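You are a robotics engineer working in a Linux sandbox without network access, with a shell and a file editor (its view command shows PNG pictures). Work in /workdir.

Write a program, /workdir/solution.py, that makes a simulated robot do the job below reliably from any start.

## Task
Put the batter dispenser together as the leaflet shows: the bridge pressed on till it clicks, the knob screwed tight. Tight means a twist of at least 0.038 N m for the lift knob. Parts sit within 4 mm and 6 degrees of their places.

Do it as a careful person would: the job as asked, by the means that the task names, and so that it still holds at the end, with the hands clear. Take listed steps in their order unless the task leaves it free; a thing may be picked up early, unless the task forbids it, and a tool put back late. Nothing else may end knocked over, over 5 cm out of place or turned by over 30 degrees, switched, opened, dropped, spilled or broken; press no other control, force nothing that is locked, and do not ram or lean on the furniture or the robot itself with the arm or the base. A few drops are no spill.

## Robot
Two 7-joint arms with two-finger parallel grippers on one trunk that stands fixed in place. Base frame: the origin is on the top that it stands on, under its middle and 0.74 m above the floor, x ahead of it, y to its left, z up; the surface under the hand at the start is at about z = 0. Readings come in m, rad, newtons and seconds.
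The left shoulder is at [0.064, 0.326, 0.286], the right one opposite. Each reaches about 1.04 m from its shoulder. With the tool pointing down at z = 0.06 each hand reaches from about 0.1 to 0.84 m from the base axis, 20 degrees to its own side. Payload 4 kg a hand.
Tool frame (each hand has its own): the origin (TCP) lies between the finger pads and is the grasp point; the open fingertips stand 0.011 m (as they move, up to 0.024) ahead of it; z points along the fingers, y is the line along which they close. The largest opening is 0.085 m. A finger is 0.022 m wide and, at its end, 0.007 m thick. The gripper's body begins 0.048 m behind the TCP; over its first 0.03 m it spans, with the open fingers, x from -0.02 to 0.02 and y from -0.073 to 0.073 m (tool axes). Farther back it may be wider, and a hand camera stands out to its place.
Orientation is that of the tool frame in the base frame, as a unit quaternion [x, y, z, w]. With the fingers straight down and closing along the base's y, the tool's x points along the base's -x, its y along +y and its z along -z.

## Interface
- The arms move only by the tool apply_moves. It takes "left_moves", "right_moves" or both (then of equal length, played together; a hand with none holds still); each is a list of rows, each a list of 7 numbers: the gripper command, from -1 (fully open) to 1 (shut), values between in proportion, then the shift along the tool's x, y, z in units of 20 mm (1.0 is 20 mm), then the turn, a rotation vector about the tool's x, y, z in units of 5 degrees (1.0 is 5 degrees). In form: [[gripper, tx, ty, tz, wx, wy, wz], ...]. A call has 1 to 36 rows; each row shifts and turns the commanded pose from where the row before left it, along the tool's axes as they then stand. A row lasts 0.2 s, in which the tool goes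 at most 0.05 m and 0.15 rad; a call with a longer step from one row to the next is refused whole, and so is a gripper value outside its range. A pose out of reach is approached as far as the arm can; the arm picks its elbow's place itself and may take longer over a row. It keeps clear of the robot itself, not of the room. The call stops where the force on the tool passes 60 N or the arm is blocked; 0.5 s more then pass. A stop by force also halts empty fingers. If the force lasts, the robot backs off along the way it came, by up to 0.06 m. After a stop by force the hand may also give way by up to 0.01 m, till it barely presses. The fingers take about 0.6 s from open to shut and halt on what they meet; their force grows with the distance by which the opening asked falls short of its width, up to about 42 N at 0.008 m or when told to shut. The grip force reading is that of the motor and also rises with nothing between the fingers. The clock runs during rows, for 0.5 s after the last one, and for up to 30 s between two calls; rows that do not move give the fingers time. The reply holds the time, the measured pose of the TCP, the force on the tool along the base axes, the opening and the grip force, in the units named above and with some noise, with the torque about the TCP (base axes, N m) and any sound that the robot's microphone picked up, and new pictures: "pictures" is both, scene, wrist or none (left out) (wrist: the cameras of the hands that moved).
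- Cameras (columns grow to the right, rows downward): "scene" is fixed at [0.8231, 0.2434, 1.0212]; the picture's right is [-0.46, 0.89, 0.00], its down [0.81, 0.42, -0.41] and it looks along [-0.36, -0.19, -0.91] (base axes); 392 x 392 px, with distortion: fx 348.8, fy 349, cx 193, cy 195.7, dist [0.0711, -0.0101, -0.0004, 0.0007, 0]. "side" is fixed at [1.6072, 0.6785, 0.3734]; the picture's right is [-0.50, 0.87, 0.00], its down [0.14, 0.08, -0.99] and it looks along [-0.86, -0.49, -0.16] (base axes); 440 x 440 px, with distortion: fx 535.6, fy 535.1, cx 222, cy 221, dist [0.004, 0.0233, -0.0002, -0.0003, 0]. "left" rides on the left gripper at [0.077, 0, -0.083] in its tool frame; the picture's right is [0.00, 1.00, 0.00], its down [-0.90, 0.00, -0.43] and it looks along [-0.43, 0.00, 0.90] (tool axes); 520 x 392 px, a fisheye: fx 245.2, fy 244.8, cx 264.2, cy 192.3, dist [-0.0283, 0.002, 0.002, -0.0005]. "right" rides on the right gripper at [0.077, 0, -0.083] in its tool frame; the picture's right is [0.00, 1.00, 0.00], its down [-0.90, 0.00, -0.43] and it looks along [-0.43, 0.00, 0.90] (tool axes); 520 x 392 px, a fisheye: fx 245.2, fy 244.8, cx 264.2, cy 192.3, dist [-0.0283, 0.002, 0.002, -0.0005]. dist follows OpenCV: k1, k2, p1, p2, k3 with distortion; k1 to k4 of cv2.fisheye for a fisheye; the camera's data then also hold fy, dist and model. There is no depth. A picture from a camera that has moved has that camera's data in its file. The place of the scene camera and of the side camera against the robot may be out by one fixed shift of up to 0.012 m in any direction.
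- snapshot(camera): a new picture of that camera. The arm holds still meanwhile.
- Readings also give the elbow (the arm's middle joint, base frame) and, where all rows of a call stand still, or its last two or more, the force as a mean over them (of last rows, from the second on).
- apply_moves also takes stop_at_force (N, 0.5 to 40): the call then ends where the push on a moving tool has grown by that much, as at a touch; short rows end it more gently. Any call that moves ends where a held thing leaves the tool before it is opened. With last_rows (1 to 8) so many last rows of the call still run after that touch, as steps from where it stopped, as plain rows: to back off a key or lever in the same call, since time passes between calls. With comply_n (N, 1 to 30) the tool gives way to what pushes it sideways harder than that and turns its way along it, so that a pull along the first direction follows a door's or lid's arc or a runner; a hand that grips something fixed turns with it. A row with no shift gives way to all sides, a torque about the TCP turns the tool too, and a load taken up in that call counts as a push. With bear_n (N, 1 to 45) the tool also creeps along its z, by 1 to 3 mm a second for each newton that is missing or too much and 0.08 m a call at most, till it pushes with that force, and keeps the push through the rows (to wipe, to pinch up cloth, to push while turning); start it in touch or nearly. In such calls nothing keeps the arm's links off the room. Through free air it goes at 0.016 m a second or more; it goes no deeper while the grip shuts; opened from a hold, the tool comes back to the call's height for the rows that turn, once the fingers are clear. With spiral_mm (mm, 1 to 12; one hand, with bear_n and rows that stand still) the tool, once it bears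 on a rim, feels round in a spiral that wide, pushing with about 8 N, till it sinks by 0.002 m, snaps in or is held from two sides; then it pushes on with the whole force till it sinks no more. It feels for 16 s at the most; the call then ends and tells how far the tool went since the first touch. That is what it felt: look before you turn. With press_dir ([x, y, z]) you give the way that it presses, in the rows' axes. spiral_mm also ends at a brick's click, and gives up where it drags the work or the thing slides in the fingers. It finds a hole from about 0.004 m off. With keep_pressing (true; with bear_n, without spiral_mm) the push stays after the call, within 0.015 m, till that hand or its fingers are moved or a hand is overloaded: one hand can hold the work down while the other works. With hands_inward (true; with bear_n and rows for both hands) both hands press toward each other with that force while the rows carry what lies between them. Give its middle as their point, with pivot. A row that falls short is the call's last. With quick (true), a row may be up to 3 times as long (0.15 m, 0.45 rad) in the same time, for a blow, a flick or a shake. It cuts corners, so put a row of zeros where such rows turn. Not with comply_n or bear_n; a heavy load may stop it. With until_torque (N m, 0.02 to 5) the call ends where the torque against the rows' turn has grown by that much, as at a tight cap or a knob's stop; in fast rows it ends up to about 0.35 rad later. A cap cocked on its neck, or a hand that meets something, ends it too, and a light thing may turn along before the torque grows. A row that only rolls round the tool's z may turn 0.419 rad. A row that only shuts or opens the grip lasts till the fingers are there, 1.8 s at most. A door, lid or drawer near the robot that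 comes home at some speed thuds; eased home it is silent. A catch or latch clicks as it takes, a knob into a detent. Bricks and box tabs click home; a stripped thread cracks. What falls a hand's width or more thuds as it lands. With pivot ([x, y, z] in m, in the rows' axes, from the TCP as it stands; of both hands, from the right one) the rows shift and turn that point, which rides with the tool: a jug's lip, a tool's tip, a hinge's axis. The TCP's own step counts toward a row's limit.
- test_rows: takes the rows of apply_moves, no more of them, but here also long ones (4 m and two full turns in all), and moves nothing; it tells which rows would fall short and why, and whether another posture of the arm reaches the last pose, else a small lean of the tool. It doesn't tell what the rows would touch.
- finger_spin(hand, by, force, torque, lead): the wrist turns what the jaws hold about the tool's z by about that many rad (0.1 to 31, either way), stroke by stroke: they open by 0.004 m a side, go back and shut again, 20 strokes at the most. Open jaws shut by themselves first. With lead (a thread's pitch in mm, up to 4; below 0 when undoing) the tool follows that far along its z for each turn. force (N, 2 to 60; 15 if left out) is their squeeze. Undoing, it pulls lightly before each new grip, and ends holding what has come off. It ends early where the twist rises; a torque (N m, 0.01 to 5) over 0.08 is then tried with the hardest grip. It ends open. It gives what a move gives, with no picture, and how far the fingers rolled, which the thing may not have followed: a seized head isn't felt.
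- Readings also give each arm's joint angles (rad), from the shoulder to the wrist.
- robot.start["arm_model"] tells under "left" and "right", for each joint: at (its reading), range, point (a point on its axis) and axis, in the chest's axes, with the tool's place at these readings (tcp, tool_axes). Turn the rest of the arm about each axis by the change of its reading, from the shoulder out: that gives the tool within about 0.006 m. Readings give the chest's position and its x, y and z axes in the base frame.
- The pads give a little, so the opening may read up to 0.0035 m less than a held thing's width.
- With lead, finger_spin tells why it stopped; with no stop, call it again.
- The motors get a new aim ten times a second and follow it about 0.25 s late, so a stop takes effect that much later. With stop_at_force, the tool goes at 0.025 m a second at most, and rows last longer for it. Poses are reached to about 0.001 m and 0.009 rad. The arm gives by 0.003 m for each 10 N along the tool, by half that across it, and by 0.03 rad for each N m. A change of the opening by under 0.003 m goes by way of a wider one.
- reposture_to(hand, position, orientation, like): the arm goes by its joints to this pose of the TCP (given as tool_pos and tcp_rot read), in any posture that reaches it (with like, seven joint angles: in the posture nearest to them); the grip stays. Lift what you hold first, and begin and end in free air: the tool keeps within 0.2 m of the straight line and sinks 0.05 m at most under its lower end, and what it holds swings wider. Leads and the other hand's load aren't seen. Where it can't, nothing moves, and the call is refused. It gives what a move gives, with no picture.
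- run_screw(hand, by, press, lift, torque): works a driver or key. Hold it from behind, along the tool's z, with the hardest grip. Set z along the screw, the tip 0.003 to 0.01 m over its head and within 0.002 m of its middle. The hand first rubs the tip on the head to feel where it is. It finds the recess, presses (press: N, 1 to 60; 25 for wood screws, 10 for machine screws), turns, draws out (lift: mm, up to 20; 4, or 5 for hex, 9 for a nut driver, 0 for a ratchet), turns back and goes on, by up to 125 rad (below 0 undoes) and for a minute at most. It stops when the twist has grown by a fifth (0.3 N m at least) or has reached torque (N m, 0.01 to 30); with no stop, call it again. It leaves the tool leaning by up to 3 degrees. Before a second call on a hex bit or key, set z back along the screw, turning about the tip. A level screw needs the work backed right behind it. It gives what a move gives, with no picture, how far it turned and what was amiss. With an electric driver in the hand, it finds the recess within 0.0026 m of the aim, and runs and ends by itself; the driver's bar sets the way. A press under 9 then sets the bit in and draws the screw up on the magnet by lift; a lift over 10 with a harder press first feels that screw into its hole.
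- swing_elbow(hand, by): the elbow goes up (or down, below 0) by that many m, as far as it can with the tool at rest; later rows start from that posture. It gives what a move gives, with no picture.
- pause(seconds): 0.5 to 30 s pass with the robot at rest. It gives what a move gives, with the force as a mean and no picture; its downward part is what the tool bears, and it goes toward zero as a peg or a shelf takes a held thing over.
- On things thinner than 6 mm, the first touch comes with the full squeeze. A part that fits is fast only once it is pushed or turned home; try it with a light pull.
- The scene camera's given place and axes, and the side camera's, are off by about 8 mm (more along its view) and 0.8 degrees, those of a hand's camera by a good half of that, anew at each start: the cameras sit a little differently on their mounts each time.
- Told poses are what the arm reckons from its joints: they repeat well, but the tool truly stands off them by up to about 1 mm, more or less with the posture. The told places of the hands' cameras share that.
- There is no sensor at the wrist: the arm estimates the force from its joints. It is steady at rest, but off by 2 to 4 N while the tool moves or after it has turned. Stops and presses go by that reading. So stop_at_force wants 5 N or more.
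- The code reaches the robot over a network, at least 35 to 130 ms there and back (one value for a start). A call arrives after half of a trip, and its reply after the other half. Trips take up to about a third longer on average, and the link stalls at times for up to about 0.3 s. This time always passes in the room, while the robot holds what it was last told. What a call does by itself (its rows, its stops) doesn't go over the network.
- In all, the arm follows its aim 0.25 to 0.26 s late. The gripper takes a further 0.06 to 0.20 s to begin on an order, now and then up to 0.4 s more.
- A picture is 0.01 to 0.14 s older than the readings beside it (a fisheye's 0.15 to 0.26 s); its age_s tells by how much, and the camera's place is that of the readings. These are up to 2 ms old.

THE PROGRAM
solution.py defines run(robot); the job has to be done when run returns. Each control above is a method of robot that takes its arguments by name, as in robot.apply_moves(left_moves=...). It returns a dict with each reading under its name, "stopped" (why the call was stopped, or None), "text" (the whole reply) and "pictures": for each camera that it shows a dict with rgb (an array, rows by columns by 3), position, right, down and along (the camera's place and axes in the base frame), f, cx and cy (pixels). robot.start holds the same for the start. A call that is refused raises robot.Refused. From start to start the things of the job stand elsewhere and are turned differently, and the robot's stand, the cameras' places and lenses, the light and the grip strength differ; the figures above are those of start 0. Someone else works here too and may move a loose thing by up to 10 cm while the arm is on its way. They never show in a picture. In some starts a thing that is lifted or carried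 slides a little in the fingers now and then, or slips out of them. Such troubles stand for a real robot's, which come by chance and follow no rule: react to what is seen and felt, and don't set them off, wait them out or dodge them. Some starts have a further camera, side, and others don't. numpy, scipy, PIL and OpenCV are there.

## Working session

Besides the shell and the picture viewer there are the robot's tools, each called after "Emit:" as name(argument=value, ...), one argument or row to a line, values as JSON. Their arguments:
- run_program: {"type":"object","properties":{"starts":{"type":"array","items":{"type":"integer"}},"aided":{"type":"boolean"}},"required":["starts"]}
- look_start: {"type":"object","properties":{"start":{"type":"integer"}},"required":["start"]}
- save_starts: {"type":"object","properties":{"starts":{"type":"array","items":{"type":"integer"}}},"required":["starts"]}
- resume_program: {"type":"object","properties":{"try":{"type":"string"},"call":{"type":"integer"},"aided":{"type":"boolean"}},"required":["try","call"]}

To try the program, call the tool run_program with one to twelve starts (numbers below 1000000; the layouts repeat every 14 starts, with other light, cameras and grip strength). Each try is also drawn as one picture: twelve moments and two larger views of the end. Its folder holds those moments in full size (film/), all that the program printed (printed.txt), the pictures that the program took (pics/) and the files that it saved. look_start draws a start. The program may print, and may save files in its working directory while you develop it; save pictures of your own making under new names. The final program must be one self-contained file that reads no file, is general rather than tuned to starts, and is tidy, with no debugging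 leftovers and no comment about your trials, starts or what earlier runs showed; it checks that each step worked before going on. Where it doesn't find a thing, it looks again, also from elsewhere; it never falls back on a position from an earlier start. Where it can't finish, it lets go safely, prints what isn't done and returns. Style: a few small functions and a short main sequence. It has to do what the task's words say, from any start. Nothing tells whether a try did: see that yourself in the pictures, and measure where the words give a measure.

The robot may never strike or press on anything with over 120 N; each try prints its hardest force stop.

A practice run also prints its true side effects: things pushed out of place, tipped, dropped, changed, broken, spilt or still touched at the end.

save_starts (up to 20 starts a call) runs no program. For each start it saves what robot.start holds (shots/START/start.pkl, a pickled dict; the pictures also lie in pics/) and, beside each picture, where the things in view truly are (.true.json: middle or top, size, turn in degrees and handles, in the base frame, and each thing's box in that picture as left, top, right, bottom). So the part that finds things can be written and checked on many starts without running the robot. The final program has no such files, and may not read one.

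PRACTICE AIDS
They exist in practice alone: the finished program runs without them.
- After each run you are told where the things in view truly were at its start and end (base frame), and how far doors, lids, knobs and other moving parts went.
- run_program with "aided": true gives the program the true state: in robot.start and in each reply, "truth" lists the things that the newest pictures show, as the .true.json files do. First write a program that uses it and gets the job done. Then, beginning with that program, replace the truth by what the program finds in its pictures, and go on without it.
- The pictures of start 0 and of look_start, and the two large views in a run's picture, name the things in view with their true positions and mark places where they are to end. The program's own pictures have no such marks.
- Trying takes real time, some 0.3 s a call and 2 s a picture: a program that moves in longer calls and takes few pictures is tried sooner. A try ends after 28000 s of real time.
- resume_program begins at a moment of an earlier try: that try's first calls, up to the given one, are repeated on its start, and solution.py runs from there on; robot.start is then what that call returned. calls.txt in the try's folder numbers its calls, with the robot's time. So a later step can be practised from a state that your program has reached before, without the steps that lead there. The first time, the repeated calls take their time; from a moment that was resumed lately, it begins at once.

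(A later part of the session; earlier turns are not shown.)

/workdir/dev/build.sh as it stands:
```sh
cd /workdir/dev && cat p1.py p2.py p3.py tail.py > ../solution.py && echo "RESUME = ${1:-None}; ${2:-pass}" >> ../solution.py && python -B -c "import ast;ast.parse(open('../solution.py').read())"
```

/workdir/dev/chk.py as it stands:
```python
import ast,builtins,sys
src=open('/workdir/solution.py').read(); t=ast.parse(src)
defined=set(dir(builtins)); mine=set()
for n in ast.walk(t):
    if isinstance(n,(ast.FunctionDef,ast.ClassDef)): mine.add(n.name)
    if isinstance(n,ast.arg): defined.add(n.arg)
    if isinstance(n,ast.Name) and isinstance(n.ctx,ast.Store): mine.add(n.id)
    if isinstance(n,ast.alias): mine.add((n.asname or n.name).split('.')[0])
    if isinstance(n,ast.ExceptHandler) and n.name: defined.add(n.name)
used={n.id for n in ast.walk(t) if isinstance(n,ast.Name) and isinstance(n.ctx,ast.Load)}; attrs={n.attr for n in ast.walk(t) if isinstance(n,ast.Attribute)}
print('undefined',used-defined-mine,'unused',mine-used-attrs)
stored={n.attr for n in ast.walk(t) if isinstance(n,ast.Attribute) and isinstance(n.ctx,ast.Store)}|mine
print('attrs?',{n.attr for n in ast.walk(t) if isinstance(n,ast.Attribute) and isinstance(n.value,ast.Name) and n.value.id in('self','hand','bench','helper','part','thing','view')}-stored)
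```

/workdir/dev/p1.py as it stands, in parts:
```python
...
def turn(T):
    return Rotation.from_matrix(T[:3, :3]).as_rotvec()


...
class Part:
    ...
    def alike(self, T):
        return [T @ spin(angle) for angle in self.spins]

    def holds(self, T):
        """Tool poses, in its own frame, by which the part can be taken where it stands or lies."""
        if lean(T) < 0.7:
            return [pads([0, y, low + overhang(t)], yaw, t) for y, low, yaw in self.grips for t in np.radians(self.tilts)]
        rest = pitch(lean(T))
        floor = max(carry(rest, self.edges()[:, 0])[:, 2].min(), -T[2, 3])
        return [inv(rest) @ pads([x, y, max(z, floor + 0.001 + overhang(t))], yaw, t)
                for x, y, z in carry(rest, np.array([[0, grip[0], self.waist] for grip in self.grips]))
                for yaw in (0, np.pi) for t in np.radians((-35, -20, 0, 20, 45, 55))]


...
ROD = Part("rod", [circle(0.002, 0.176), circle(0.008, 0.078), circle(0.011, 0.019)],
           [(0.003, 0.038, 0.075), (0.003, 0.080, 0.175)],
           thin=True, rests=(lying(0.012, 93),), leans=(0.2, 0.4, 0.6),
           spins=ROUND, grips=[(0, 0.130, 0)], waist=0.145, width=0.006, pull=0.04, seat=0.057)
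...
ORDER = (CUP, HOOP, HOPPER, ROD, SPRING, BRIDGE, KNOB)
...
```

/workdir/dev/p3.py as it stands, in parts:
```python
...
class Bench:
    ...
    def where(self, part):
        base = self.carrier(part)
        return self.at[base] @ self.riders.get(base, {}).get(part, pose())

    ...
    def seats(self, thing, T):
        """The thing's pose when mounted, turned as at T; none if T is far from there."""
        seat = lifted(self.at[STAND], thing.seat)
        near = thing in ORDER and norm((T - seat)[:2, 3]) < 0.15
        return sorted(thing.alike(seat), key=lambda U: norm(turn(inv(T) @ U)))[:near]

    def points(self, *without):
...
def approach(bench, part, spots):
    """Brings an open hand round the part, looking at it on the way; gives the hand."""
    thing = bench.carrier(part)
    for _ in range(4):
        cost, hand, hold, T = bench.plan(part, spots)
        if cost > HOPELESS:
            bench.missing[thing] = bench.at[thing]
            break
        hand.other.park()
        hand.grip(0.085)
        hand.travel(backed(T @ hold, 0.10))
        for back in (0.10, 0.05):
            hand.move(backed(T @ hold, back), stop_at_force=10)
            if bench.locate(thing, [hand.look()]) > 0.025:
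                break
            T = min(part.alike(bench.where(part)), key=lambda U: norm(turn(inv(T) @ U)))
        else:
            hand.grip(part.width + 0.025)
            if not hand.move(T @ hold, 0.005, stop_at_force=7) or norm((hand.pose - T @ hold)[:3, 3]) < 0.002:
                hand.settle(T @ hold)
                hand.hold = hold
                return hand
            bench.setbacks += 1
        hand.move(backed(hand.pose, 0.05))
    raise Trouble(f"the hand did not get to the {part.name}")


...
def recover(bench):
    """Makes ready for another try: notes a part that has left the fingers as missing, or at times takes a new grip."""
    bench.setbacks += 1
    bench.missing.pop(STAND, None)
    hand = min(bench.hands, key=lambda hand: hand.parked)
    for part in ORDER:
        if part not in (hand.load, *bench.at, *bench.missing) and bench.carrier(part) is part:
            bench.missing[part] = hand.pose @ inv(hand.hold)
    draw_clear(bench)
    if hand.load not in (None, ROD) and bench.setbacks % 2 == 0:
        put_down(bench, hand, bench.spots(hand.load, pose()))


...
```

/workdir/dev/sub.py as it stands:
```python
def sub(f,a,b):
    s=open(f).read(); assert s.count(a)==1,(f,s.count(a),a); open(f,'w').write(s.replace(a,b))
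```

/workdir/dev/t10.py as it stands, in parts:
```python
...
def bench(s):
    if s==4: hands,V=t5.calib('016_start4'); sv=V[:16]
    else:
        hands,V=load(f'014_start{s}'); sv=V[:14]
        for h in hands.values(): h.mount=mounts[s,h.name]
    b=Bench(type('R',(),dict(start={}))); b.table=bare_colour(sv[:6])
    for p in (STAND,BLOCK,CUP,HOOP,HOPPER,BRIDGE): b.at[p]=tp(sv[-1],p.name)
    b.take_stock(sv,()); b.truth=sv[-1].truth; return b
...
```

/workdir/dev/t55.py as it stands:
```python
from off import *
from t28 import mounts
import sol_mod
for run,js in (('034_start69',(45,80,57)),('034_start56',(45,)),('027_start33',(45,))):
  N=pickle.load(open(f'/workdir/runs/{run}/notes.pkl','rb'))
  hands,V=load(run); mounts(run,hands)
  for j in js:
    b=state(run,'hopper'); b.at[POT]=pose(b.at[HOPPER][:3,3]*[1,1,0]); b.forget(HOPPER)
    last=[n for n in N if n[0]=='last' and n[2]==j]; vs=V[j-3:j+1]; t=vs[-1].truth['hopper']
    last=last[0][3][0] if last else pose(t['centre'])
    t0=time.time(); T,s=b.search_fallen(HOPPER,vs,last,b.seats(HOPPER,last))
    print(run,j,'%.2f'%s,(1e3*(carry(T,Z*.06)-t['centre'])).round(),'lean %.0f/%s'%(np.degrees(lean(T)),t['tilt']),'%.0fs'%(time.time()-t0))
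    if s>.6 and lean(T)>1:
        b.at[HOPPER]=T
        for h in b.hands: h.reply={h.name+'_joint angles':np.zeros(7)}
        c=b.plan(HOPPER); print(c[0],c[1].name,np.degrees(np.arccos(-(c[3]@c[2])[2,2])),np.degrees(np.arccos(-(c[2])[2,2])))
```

```bash
cd /workdir/dev; python - <<'E'
from sub import sub
sub('p3.py','''        near = thing in ORDER and norm((T - seat)[:2, 3]) < 0.15
        return sorted(thing.alike(seat), key=lambda U: norm(turn(inv(T) @ U)))[:near]
''','''        return [thing.nearest(seat, T)] if thing in ORDER and norm((T - seat)[:2, 3]) < 0.15 else []
''')
sub('p3.py',"T = min(part.alike(bench.where(part)), key=lambda U: norm(turn(inv(T) @ U)))","T = part.nearest(bench.where(part), T)")
sub('p1.py','''    def holds(self, T):''','''    def nearest(self, T, other):
        """Of the poses that look like T, the one that is least turned from the other."""
        return min(self.alike(T), key=lambda U: norm(turn(inv(other) @ U)))

    def holds(self, T):''')
E
python t55.py
```

```text
034_start69 45 0.72 [-2.  0. -1.] lean 93/93 18s
14.231252424339988 right 36.54970998433307 58.49832345362484
034_start69 80 0.76 [-2. -0. -1.] lean 83/82 17s
13.412460587854723 right 24.440395650040834 62.74346876596875
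034_start69 57 0.51 [ 419.  -70. -112.] lean 15/93 8s
034_start56 45 0.83 [ 0.  3. -6.] lean 5/0 6s
027_start33 45 0.66 [-0.  0. -2.] lean 14/13 11s
```

```bash
cd /workdir/dev; python - <<'E'
from sub import sub
sub('p3.py',"    if hand.load not in (None, ROD) and bench.setbacks % 2 == 0:","    if hand.load and bench.setbacks % (4 if hand.load is ROD else 2) == 0:")
E
sh build.sh; python chk.py
```

```text
undefined set() unused {'_', '__getattr__', '__init__'}
attrs? set()
```

Emit:
run_program(
  starts=[69,44,75,77,78,79,80,81,82,83,84,85],
  aided=true,
)

```text
start 69: the program ran to its end; ended at 1004 s after 408 calls; force stops 0; side effects: none; picture: runs/035_start69/film.png
truly, at the start (base frame, m): dispenser stand middle [0.474, 0.011, 0.089], turned 136.0 degrees; drip cup middle [0.297, 0.132, 0.015], turned -70.0 degrees; hoop bracket middle [0.693, 0.056, 0.017], turned 100.0 degrees; batter hopper middle [0.74, -0.109, 0.06], turned -27.0 degrees; valve rod middle [0.308, -0.03, 0.096], turned -173.0 degrees; valve spring middle [0.266, -0.035, 0.045], turned -173.0 degrees; guide bridge middle [0.552, -0.142, 0.014], turned -5.0 degrees; lift knob middle [0.225, -0.04, 0.04], turned -173.0 degrees; leaflet middle [0.514, -0.319, 0.133], turned 177.0 degrees; parts block middle [0.266, -0.035, 0.023], turned -173.0 degrees
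truly, at the end (base frame, m): dispenser stand middle [0.474, 0.011, 0.089], turned 136.0 degrees; drip cup middle [0.485, 0.022, 0.027], turned -128.0 degrees; hoop bracket middle [0.472, 0.009, 0.156], turned 136.0 degrees; batter hopper middle [0.483, 0.021, 0.113], turned 6.0 degrees; valve rod middle [0.484, 0.022, 0.145], turned -179.0 degrees; valve spring middle [0.484, 0.021, 0.153], turned 167.0 degrees; guide bridge middle [0.484, 0.022, 0.177], turned -44.0 degrees; lift knob middle [0.485, 0.023, 0.239], turned 167.0 degrees

start 44: the program ran to its end; ended at 1111 s after 437 calls; force stops 0; side effects: none; picture: runs/035_start44/film.png
truly, at the start (base frame, m): dispenser stand middle [0.213, 0.133, 0.089], turned -159.0 degrees; drip cup middle [0.396, 0.11, 0.015], turned -114.0 degrees; hoop bracket middle [0.44, -0.066, 0.017], turned -65.0 degrees; batter hopper middle [0.829, -0.074, 0.069], turned -153.0 degrees; valve rod middle [0.174, -0.097, 0.096], turned -170.0 degrees; valve spring middle [0.133, -0.105, 0.045], turned -170.0 degrees; guide bridge middle [0.551, 0.132, 0.014], turned 51.0 degrees; lift knob middle [0.091, -0.112, 0.04], turned -170.0 degrees; leaflet middle [0.597, -0.281, 0.133], turned -177.0 degrees; parts block middle [0.133, -0.105, 0.023], turned -170.0 degrees
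truly, at the end (base frame, m): dispenser stand middle [0.213, 0.133, 0.089], turned -159.0 degrees; drip cup middle [0.209, 0.147, 0.027], turned -93.0 degrees; hoop bracket middle [0.214, 0.131, 0.156], turned -159.0 degrees; batter hopper middle [0.207, 0.146, 0.113], turned -59.0 degrees; valve rod middle [0.207, 0.147, 0.145], turned -164.0 degrees; guide bridge middle [0.207, 0.147, 0.177], turned 20.0 degrees; lift knob middle [0.206, 0.149, 0.239], turned -160.0 degrees
Trying again: the rod's tip was not seen.

start 75: the program ran to its end; ended at 1081 s after 431 calls; force stops 0; side effects: none; picture: runs/035_start75/film.png
truly, at the start (base frame, m): dispenser stand middle [0.225, 0.053, 0.089], turned -124.0 degrees; drip cup middle [0.172, -0.103, 0.015], turned 148.0 degrees; hoop bracket middle [0.271, 0.291, 0.017], turned -75.0 degrees; batter hopper middle [0.379, 0.492, 0.069], turned -63.0 degrees; valve rod middle [0.338, -0.162, 0.096], turned -90.0 degrees; valve spring middle [0.338, -0.204, 0.045], turned -90.0 degrees; guide bridge middle [0.476, -0.263, 0.014], turned -8.0 degrees; lift knob middle [0.337, -0.246, 0.04], turned -90.0 degrees; leaflet middle [0.521, 0.053, 0.133], turned -90.0 degrees; parts block middle [0.338, -0.204, 0.023], turned -90.0 degrees
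truly, at the end (base frame, m): dispenser stand middle [0.226, 0.053, 0.089], turned -124.0 degrees; drip cup middle [0.213, 0.06, 0.027], turned -51.0 degrees; hoop bracket middle [0.228, 0.051, 0.156], turned -124.0 degrees; batter hopper middle [0.214, 0.061, 0.113], turned -154.0 degrees; valve rod middle [0.213, 0.062, 0.145], turned -78.0 degrees; valve spring middle [0.213, 0.063, 0.153], turned -85.0 degrees; guide bridge middle [0.213, 0.062, 0.177], turned 57.0 degrees; lift knob middle [0.212, 0.063, 0.239], turned -82.0 degrees

start 77: the program ran to its end; ended at 1063 s after 415 calls; force stops 0; side effects: none; picture: runs/035_start77/film.png
truly, at the start (base frame, m): dispenser stand middle [0.177, 0.027, 0.089], turned 86.0 degrees; drip cup middle [0.354, 0.062, 0.015], turned -29.0 degrees; hoop bracket middle [0.264, 0.251, 0.017], turned 31.0 degrees; batter hopper middle [0.196, 0.507, 0.069], turned -74.0 degrees; valve rod middle [0.316, -0.207, 0.096], turned -57.0 degrees; valve spring middle [0.339, -0.242, 0.045], turned -57.0 degrees; guide bridge middle [0.2, -0.147, 0.014], turned -114.0 degrees; lift knob middle [0.362, -0.277, 0.04], turned -57.0 degrees; leaflet middle [0.568, 0.158, 0.133], turned -91.0 degrees; parts block middle [0.339, -0.242, 0.023], turned -57.0 degrees
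truly, at the end (base frame, m): dispenser stand middle [0.177, 0.027, 0.089], turned 86.0 degrees; drip cup middle [0.191, 0.025, 0.027], turned -34.0 degrees; hoop bracket middle [0.174, 0.027, 0.156], turned 86.0 degrees; batter hopper middle [0.192, 0.025, 0.113], turned 159.0 degrees; valve rod middle [0.193, 0.026, 0.145], turned -64.0 degrees; valve spring middle [0.193, 0.026, 0.153], turned -57.0 degrees; guide bridge middle [0.193, 0.025, 0.177], turned -95.0 degrees; lift knob middle [0.194, 0.025, 0.239], turned -64.0 degrees

start 78: the program ran to its end; ended at 1051 s after 425 calls; force stops 0; side effects: none; picture: runs/035_start78/film.png
truly, at the start (base frame, m): dispenser stand middle [0.246, 0.008, 0.089], turned -55.0 degrees; drip cup middle [0.438, -0.302, 0.015], turned 43.0 degrees; hoop bracket middle [0.356, 0.288, 0.017], turned 66.0 degrees; batter hopper middle [0.424, 0.46, 0.069], turned -92.0 degrees; valve rod middle [0.289, -0.18, 0.096], turned -61.0 degrees; valve spring middle [0.31, -0.217, 0.045], turned -61.0 degrees; guide bridge middle [0.423, 0.116, 0.014], turned 89.0 degrees; lift knob middle [0.33, -0.253, 0.04], turned -61.0 degrees; leaflet middle [0.584, -0.017, 0.133], turned -93.0 degrees; draining pot middle [0.424, 0.46, 0.052], turned -92.0 degrees; parts block middle [0.31, -0.217, 0.023], turned -61.0 degrees
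truly, at the end (base frame, m): dispenser stand middle [0.246, 0.008, 0.089], turned -55.0 degrees; drip cup middle [0.234, -0.001, 0.027], turned -148.0 degrees; hoop bracket middle [0.248, 0.01, 0.156], turned -55.0 degrees; batter hopper middle [0.234, -0.001, 0.113], turned -175.0 degrees; valve rod middle [0.233, -0.002, 0.145], turned -46.0 degrees; valve spring middle [0.233, -0.002, 0.153], turned -49.0 degrees; guide bridge middle [0.233, -0.002, 0.177], turned 126.0 degrees; lift knob middle [0.232, -0.003, 0.239], turned -39.0 degrees

start 79: the program ran to its end; ended at 1064 s after 423 calls; force stops 0; side effects: none; picture: runs/035_start79/film.png
truly, at the start (base frame, m): dispenser stand middle [0.172, -0.012, 0.089], turned -94.0 degrees; drip cup middle [0.126, -0.142, 0.015], turned -26.0 degrees; hoop bracket middle [0.024, 0.195, 0.017], turned -91.0 degrees; batter hopper middle [0.299, 0.218, 0.06], turned -15.0 degrees; valve rod middle [0.167, -0.337, 0.096], turned -71.0 degrees; valve spring middle [0.181, -0.377, 0.045], turned -71.0 degrees; guide bridge middle [0.294, -0.172, 0.014], turned 101.0 degrees; lift knob middle [0.195, -0.417, 0.04], turned -71.0 degrees; leaflet middle [0.482, -0.084, 0.133], turned -95.0 degrees; parts block middle [0.181, -0.377, 0.023], turned -71.0 degrees
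truly, at the end (base frame, m): dispenser stand middle [0.172, -0.012, 0.089], turned -94.0 degrees; drip cup middle [0.157, -0.011, 0.027], turned -89.0 degrees; hoop bracket middle [0.175, -0.012, 0.156], turned -94.0 degrees; batter hopper middle [0.156, -0.01, 0.113], turned -2.0 degrees; valve rod middle [0.155, -0.01, 0.145], turned -60.0 degrees; valve spring middle [0.154, -0.01, 0.153], turned -46.0 degrees; guide bridge middle [0.155, -0.01, 0.177], turned 88.0 degrees; lift knob middle [0.154, -0.01, 0.239], turned -72.0 degrees

start 80: the program ran to its end; ended at 1079 s after 414 calls; force stops 0; side effects: none; picture: runs/035_start80/film.png
truly, at the start (base frame, m): dispenser stand middle [0.441, -0.079, 0.089], turned 118.0 degrees; drip cup middle [0.147, 0.038, 0.015], turned 144.0 degrees; hoop bracket middle [0.63, 0.17, 0.017], turned -131.0 degrees; batter hopper middle [0.915, 0.005, 0.069], turned -174.0 degrees; valve rod middle [0.203, -0.141, 0.096], turned -170.0 degrees; valve spring middle [0.161, -0.149, 0.045], turned -170.0 degrees; guide bridge middle [0.36, 0.175, 0.014], turned 15.0 degrees; lift knob middle [0.12, -0.156, 0.04], turned -170.0 degrees; leaflet middle [0.486, -0.318, 0.133], turned 180.0 degrees; parts block middle [0.161, -0.149, 0.023], turned -170.0 degrees
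truly, at the end (base frame, m): dispenser stand middle [0.441, -0.079, 0.089], turned 118.0 degrees; drip cup middle [0.454, -0.072, 0.027], turned 66.0 degrees; hoop bracket middle [0.439, -0.081, 0.156], turned 118.0 degrees; batter hopper middle [0.455, -0.073, 0.113], turned 123.0 degrees; valve rod middle [0.455, -0.073, 0.145], turned -147.0 degrees; valve spring middle [0.455, -0.072, 0.153], turned -147.0 degrees; guide bridge middle [0.455, -0.072, 0.177], turned -62.0 degrees; lift knob middle [0.457, -0.072, 0.239], turned -143.0 degrees

start 81: the program ran to its end; ended at 1034 s after 406 calls; force stops 0; side effects: none; picture: runs/035_start81/film.png
truly, at the start (base frame, m): dispenser stand middle [0.504, 0.098, 0.089], turned -3.0 degrees; drip cup middle [0.372, 0.182, 0.015], turned -67.0 degrees; hoop bracket middle [0.728, 0.054, 0.017], turned 90.0 degrees; batter hopper middle [0.906, -0.095, 0.069], turned -153.0 degrees; valve rod middle [0.298, -0.146, 0.096], turned 172.0 degrees; valve spring middle [0.256, -0.14, 0.045], turned 172.0 degrees; guide bridge middle [0.33, -0.018, 0.014], turned 56.0 degrees; lift knob middle [0.215, -0.135, 0.04], turned 172.0 degrees; leaflet middle [0.442, -0.315, 0.133], turned -176.0 degrees; parts block middle [0.257, -0.14, 0.023], turned 172.0 degrees
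truly, at the end (base frame, m): dispenser stand middle [0.504, 0.098, 0.089], turned -3.0 degrees; drip cup middle [0.504, 0.083, 0.027], turned -160.0 degrees; hoop bracket middle [0.504, 0.101, 0.156], turned -3.0 degrees; batter hopper middle [0.504, 0.083, 0.113], turned -131.0 degrees; valve rod middle [0.504, 0.082, 0.145], turned -166.0 degrees; valve spring middle [0.505, 0.082, 0.153], turned -180.0 degrees; guide bridge middle [0.503, 0.082, 0.177], turned -5.0 degrees; lift knob middle [0.504, 0.081, 0.239], turned -147.0 degrees
Trying again: the right arm met something.

start 82: the program ran to its end; ended at 1044 s after 405 calls; force stops 0; side effects: none; picture: runs/035_start82/film.png
truly, at the start (base frame, m): dispenser stand middle [0.22, 0.225, 0.089], turned -93.0 degrees; drip cup middle [0.495, -0.122, 0.015], turned -38.0 degrees; hoop bracket middle [0.69, 0.136, 0.017], turned -147.0 degrees; batter hopper middle [0.733, -0.126, 0.06], turned 7.0 degrees; valve rod middle [0.314, -0.055, 0.096], turned 152.0 degrees; valve spring middle [0.277, -0.035, 0.045], turned 152.0 degrees; guide bridge middle [0.445, 0.051, 0.014], turned -155.0 degrees; lift knob middle [0.24, -0.016, 0.04], turned 152.0 degrees; leaflet middle [0.51, -0.305, 0.133], turned -179.0 degrees; parts block middle [0.277, -0.035, 0.023], turned 152.0 degrees
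truly, at the end (base frame, m): dispenser stand middle [0.22, 0.225, 0.089], turned -93.0 degrees; drip cup middle [0.205, 0.227, 0.027], turned 170.0 degrees; hoop bracket middle [0.222, 0.225, 0.156], turned -93.0 degrees; batter hopper middle [0.207, 0.227, 0.113], turned 67.0 degrees; valve rod middle [0.206, 0.227, 0.145], turned 164.0 degrees; valve spring middle [0.205, 0.228, 0.153], turned 165.0 degrees; guide bridge middle [0.206, 0.227, 0.177], turned -93.0 degrees; lift knob middle [0.204, 0.227, 0.239], turned 150.0 degrees

start 83: the program ran to its end; ended at 1003 s after 423 calls; force stops 0; side effects: none; picture: runs/035_start83/film.png
truly, at the start (base frame, m): dispenser stand middle [0.474, 0.011, 0.089], turned 136.0 degrees; drip cup middle [0.297, 0.132, 0.015], turned -70.0 degrees; hoop bracket middle [0.693, 0.056, 0.017], turned 100.0 degrees; batter hopper middle [0.74, -0.109, 0.06], turned -27.0 degrees; valve rod middle [0.308, -0.03, 0.096], turned -173.0 degrees; valve spring middle [0.266, -0.035, 0.045], turned -173.0 degrees; guide bridge middle [0.552, -0.142, 0.014], turned -5.0 degrees; lift knob middle [0.225, -0.04, 0.04], turned -173.0 degrees; leaflet middle [0.514, -0.319, 0.133], turned 177.0 degrees; parts block middle [0.266, -0.035, 0.023], turned -173.0 degrees
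truly, at the end (base frame, m): dispenser stand middle [0.474, 0.011, 0.089], turned 136.0 degrees; drip cup middle [0.484, 0.023, 0.027], turned -128.0 degrees; hoop bracket middle [0.472, 0.009, 0.156], turned 136.0 degrees; batter hopper middle [0.484, 0.022, 0.113], turned 7.0 degrees; valve rod middle [0.484, 0.023, 0.145], turned -179.0 degrees; valve spring middle [0.485, 0.023, 0.153], turned 174.0 degrees; guide bridge middle [0.485, 0.023, 0.177], turned -44.0 degrees; lift knob middle [0.486, 0.024, 0.239], turned 163.0 degrees

start 84: the program ran to its end; ended at 1045 s after 408 calls; force stops 0; side effects: none; picture: runs/035_start84/film.png
truly, at the start (base frame, m): dispenser stand middle [0.475, 0.078, 0.089], turned -98.0 degrees; drip cup middle [0.422, -0.071, 0.015], turned -139.0 degrees; hoop bracket middle [0.682, 0.133, 0.017], turned -9.0 degrees; batter hopper middle [0.869, -0.015, 0.069], turned -171.0 degrees; valve rod middle [0.223, -0.084, 0.096], turned -175.0 degrees; valve spring middle [0.181, -0.088, 0.045], turned -175.0 degrees; guide bridge middle [0.292, 0.152, 0.014], turned -169.0 degrees; lift knob middle [0.139, -0.091, 0.04], turned -175.0 degrees; parts block middle [0.181, -0.088, 0.023], turned -175.0 degrees; leaflet middle [0.608, -0.313, 0.133], turned -179.0 degrees
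truly, at the end (base frame, m): dispenser stand middle [0.475, 0.078, 0.089], turned -98.0 degrees; drip cup middle [0.46, 0.08, 0.027], turned -41.0 degrees; hoop bracket middle [0.478, 0.078, 0.156], turned -98.0 degrees; batter hopper middle [0.461, 0.08, 0.113], turned -131.0 degrees; valve rod middle [0.46, 0.08, 0.145], turned -162.0 degrees; valve spring middle [0.46, 0.081, 0.153], turned -148.0 degrees; guide bridge middle [0.459, 0.08, 0.177], turned -96.0 degrees; lift knob middle [0.458, 0.081, 0.239], turned -128.0 degrees

start 85: the program ran to its end; ended at 1086 s after 439 calls; force stops 0; side effects: none; picture: runs/035_start85/film.png
truly, at the start (base frame, m): dispenser stand middle [0.263, 0.077, 0.089], turned -84.0 degrees; drip cup middle [0.401, 0.022, 0.015], turned 10.0 degrees; hoop bracket middle [0.222, 0.264, 0.017], turned -72.0 degrees; batter hopper middle [0.255, 0.456, 0.069], turned -105.0 degrees; valve rod middle [0.268, -0.212, 0.096], turned -114.0 degrees; valve spring middle [0.251, -0.25, 0.045], turned -114.0 degrees; guide bridge middle [0.117, 0.02, 0.014], turned -61.0 degrees; lift knob middle [0.234, -0.289, 0.04], turned -114.0 degrees; leaflet middle [0.587, 0.073, 0.133], turned -88.0 degrees; parts block middle [0.251, -0.25, 0.023], turned -114.0 degrees; draining pot middle [0.255, 0.456, 0.052], turned -105.0 degrees
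truly, at the end (base frame, m): dispenser stand middle [0.263, 0.077, 0.089], turned -84.0 degrees; drip cup middle [0.249, 0.076, 0.027], turned 46.0 degrees; hoop bracket middle [0.265, 0.078, 0.156], turned -84.0 degrees; batter hopper middle [0.248, 0.077, 0.113], turned 170.0 degrees; valve rod middle [0.247, 0.077, 0.145], turned -101.0 degrees; valve spring middle [0.246, 0.076, 0.153], turned -95.0 degrees; guide bridge middle [0.247, 0.077, 0.177], turned -85.0 degrees; lift knob middle [0.246, 0.077, 0.239], turned -97.0 degrees
```

```bash
cd /workdir/dev; ./dv 035_start44 190 | sed -n '/== spring/,$p' | cut -c1-190 | head -70; ./dv 035_start81 230 | grep -B6 -A8 'met something'
```

```text
== spring from call 220
plan spring left cost 3.6 tilt 15
locate block #229 v42 0.90 err(0.3 0.7 0.0 -1.1d) tilt 0.0/0
locate block #232 v43 0.93 err(0.7 0.5 0.0 -1.0d) tilt 0.0/0
gripped spring #237 539s l [ 0.1348 -0.1021  0.0734] F [ 0.6  0.2 -1.3] M 0.010 w 0.012 34.1 true [0.132, -0.104, 0.045] [0.026, 0.063] -168.0 1
low way spring #239 542s l [ 0.1433 -0.095   0.1523] F [-0.2 -0.4 -2.8] M -0.190 w 0.012 33.7 true [0.14, -0.097, 0.123] [0.105, 0.142] -168.0 1 off [ -36.9 -155.2 -160.7]
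in hand spring #248 v45 0.93 err(3.0 1.6 -5.9) tilt 0.5/0 d [-3.3  0.2  4.5] [ 0. -0.  0.]
locate stand #248 v45 0.75 err(0.9 0.2 0.0 -0.3d) tilt 0.0/0
refine rod #248 v45 0.49 err(1.1 1.3 0.1) tilt 1.0/1
PRINT Trying again: the rod's tip was not seen.
   truth {'name': 'valve spring', 'centre': [0.255, 0.101, 0.284], 'size': [0.013, 0.013, 0.037], 'yaw': 174.0, 'tilt': 0, 'foot_top_z': [0.266, 0.303]}
low way spring #248 568s l [0.2588 0.1029 0.3134] F [ 0.7  0.6 -0.7] M -0.020 w 0.012 34.0 true [0.255, 0.101, 0.284] [0.266, 0.303] 174.0 0 off [ 15.8 -50.7  -4.9]
in hand spring #257 v47 0.96 err(2.1 2.0 -5.3) tilt 0.4/1 d [ 0.1  0.4 -0. ] [0.  0.1 0. ]
locate stand #257 v47 0.79 err(0.9 0.3 0.0 -1.1d) tilt 0.0/0
refine rod #257 v47 0.70 err(0.5 1.4 0.2) tilt 1.0/1
   #262 590s apply_moves refine rod TOUCH 14
stuck spring #262 590s l [0.2092 0.1495 0.2798] F [-1.2  0.5  0.2] M 0.040 w 0.012 33.4 true [0.206, 0.148, 0.251] [0.232, 0.269] -171.0 1 off [-0.2  0.4 18.6]
   #265 596s apply_moves stuck spring TOUCH 15
stuck spring #265 596s l [0.2096 0.1484 0.2683] F [2.8 0.3 3.6] M -0.090 w 0.012 33.9 true [0.206, 0.146, 0.239] [0.221, 0.258] -171.0 0 off [ 0.2 -0.7  7.1]
down spring #268 600s l [0.2095 0.1489 0.2586] F [1.2 0.7 0.8] M 0.140 w 0.012 33.7 true [0.206, 0.147, 0.229] [0.211, 0.248] -171.0 1 off [ 0.1 -0.2 -2.6]
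seat spring #283 v49 0.91 err(-0.8 1.1 2.8) tilt 0.3/1
== bridge from call 283
plan bridge right cost 0.3 tilt 0
locate bridge #289 v50 0.94 err(-0.6 0.4 0.0 -0.0d) tilt 0.0/0
locate bridge #292 v51 0.91 err(-0.5 0.4 -0.0 0.1d) tilt 0.0/0
gripped bridge #295 655s r [0.5506 0.1324 0.0302] F [ 0.5 -3.1 -0.2] M -0.020 w 0.0208 33.6 true [0.55, 0.132, 0.014] [0.0, 0.027] 51.0 0
low way bridge #297 657s r [0.5499 0.1327 0.0905] F [ 0.9 -1.2 -1.2] M -0.010 w 0.0208 33.6 true [0.55, 0.133, 0.074] [0.06, 0.087] 51.0 0 off [ 189.1   39.8 -204.5]
in hand bridge #306 v53 0.93 err(-0.7 0.4 0.0 -0.2d) tilt 0.2/0 d [-0.5 -0.9 -0. ] [-0.   0.2  0.2]
locate stand #306 v53 0.86 err(0.0 0.6 0.0 -0.2d) tilt 0.0/0
refine hopper #306 v53 0.83 err(-0.7 0.7 -0.3) tilt 0.8/1
refine rod #306 v53 0.78 err(-0.5 1.5 0.1) tilt 0.9/1
down bridge #311 694s r [0.2072 0.1482 0.235 ] F [-0.9 -1.4 -0.8] M 0.060 w 0.0208 33.5 true [0.207, 0.148, 0.218] [0.205, 0.232] 21.0 0 off [-0.7  0.1 -3. ]
   #313 702s apply_moves down bridge heard: snap | TOUCH 30
down bridge #313 702s r [0.2083 0.1465 0.1944] F [1.1 2.8 2.8] M 0.060 w 0.0208 33.9 true [0.208, 0.147, 0.178] [0.164, 0.191] 21.0 1 off [ 0.7 -0.1  0.4]
seat bridge #324 v55 0.86 err(-0.7 0.5 -0.6 -0.0d) tilt 0.2/1
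== knob from call 324
plan knob left cost 3.8 tilt 15
locate block #333 v56 0.86 err(0.4 -0.3 0.0 -0.9d) tilt 0.0/0
locate block #336 v57 0.86 err(0.7 -0.5 0.0 -1.1d) tilt 0.0/0
gripped knob #341 752s l [ 0.0946 -0.1122  0.0622] F [ 0.1 -1.5 -0.6] M -0.240 w 0.0288 33.8 true [0.091, -0.111, 0.04] [0.026, 0.054] -169.0 0
low way knob #343 754s l [ 0.1042 -0.1137  0.1207] F [-0.4 -0.3 -1.4] M -0.090 w 0.0288 33.5 true [0.101, -0.113, 0.098] [0.084, 0.112] -169.0 0 off [ -65.1 -162.2 -180.3]
in hand knob #352 v59 0.78 err(1.5 0.2 0.3) tilt 0.2/0 d [-0.4  0.6  0. ] [-0.  0. -0.]
locate stand #352 v59 0.80 err(0.8 0.3 0.0 -0.8d) tilt 0.0/0
refine rod #352 v59 0.81 err(0.4 0.9 0.4) tilt 0.7/1
on tip knob #356 790s l [0.2112 0.1471 0.2672] F [-1.6 -0.2  5.2] M 0.020 w 0.0288 33.8 true [0.207, 0.147, 0.245] [0.231, 0.259] -159.0 0 off [0.  0.2 0. ]
seat knob #368 v61 0.90 err(-0.7 1.0 0.8) tilt 0.7/1
== screw from call 368
plan knob right cost 51.4 tilt 0
refine bridge #376 v62 0.78 err(2.1 0.9 -0.8 0.5d) tilt 0.2/1
gripped rod #379 841s l [0.2198 0.154  0.207 ] F [0.9 0.6 1.6] M 0.110 w 0.0056 32.0 true [0.207, 0.147, 0.145] [0.057, 0.233] -159.0 0
refine knob #384 v63 0.88 err(0.1 1.1 0.8) tilt 0.7/0
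   #389 871s finger_spin refine knob fingers rolled: 3.002 | strokes: 2
spun knob #389 871s r [0.2068 0.1468 0.2654] F [-3.1 -0.1  1.1] M 0.090 w 0.0436 0.0 true [0.207, 0.147, 0.245] [0.231, 0.259] 29.0 0
   #391 886s finger_spin spun knob fingers rolled: 3.002 | strokes: 2
spun knob #391 886s r [0.207  0.1473 0.2649] F [-1.4 -1.3 -0.2] M -0.050 w 0.044 0.0 true [0.207, 0.147, 0.244] [0.23, 0.258] -143.0 0
   #393 901s finger_spin spun knob fingers rolled: 3.002 | strokes: 2
spun knob #393 901s r [0.2073 0.1466 0.2653] F [-0.2 -1.4 -0.9] M 0.060 w 0.0444 0.1 true [0.207, 0.147, 0.244] [0.23, 0.258] 45.0 0
   #395 915s finger_spin spun knob fingers rolled: 3.002 | strokes: 2
spun knob #395 915s r [0.2071 0.1467 0.2646] F [ 0.6 -1.3  0.7] M 0.050 w 0.044 0.0 true [0.207, 0.147, 0.243] [0.229, 0.257] -127.0 0
   #397 930s finger_spin spun knob fingers rolled: 3.002 | strokes: 2
spun knob #397 930s r [0.2067 0.1466 0.2643] F [ 0.1 -0.8  0. ] M -0.030 w 0.0436 0.0 true [0.207, 0.147, 0.243] [0.229, 0.257] 61.0 0
   #399 945s finger_spin spun knob fingers rolled: 3.002 | strokes: 2
spun knob #399 945s r [0.2074 0.1463 0.2637] F [-2.2 -1.6  1.2] M 0.080 w 0.044 0.0 true [0.207, 0.147, 0.242] [0.228, 0.256] -111.0 0
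   #401 959s finger_spin spun knob fingers rolled: 3.002 | strokes: 2
spun knob #401 959s r [0.2069 0.1467 0.2636] F [-0.4 -0.8 -1.8] M -0.020 w 0.0444 0.1 true [0.207, 0.147, 0.242] [0.228, 0.256] 77.0 0
   #403 974s finger_spin spun knob fingers rolled: 3.002 | strokes: 2
spun knob #403 974s r [0.2078 0.1464 0.2628] F [-0.7 -1.5  0.2] M 0.050 w 0.044 0.0 true [0.207, 0.147, 0.241] [0.227, 0.256] -95.0 0
   #405 988s finger_spin spun knob fingers rolled: 3.002 | strokes: 2
spun knob #405 988s r [0.2071 0.1462 0.2624] F [-0.9 -2.2  0.3] M 0.030 w 0.044 0.1 true [0.207, 0.147, 0.241] [0.227, 0.255] 93.0 0
   #407 1003s finger_spin spun knob fingers rolled: 3.002 | strokes: 2
plan hopper right cost 13.3 tilt 45
locate hopper #139 v28 0.86 err(3.6 1.2 -0.2) tilt 0.0/0
locate hopper #142 v29 0.98 err(3.1 1.0 -0.1) tilt 0.0/0
gripped hopper #147 372s r [ 0.8879 -0.14    0.1358] F [-1.9 -0.1  0.2] M 0.000 w 0.0055 32.5 true [0.906, -0.096, 0.07] [0.009, 0.131] -154.0 1
low way hopper #149 376s r [ 0.8607 -0.1327  0.2736] F [ 1.9  0.8 -1.5] M -0.160 w 0.0055 32.7 true [0.879, -0.089, 0.208] [0.146, 0.269] -154.0 1 off [132.6 -71.8 -63.1]
   #152 389s apply_moves low way hopper the right upper arm leant on something, up to 67 N | stopped in row 3 (right hand): the arm was blocked (upper arm on something outside); the commanded pose is now the measured one
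PRINT Trying again: the right arm met something.
   truth {'name': 'batter hopper', 'centre': [0.65, 0.009, 0.274], 'size': [0.114, 0.114, 0.12], 'yaw': -95.0, 'tilt': 1, 'foot_top_z': [0.213, 0.335]}
low way hopper #152 389s r [ 0.6784 -0.0291  0.3392] F [-0.1  3.1  0.9] M -0.260 w 0.0055 33.1 true [0.65, 0.009, 0.274] [0.213, 0.335] -95.0 1 off [95.4  2.1  1.2]
   #153 390s apply_moves low way hopper the right upper arm leant on something, up to 61 N
   #154 395s apply_moves low way hopper the right upper arm leant on something, up to 33 N
in hand hopper #161 v31 0.94 err(2.9 0.4 0.9) tilt 0.6/1 d [1.1 2.8 0.1] [ 0.3 -0.   0.5]
locate stand #161 v31 1.00 err(2.7 0.4 0.0 -0.4d) tilt 0.0/0
refine hoop #161 v31 1.00 err(3.0 -0.0 -0.1 -0.2d) tilt 0.7/1
down hopper #164 418s r [0.5071 0.0353 0.1786] F [0.8 2.2 2.8] M 0.220 w 0.0055 32.4 true [0.504, 0.083, 0.113] [0.052, 0.175] -128.0 1 off [ 0.7 -0.2 -0.4]
```

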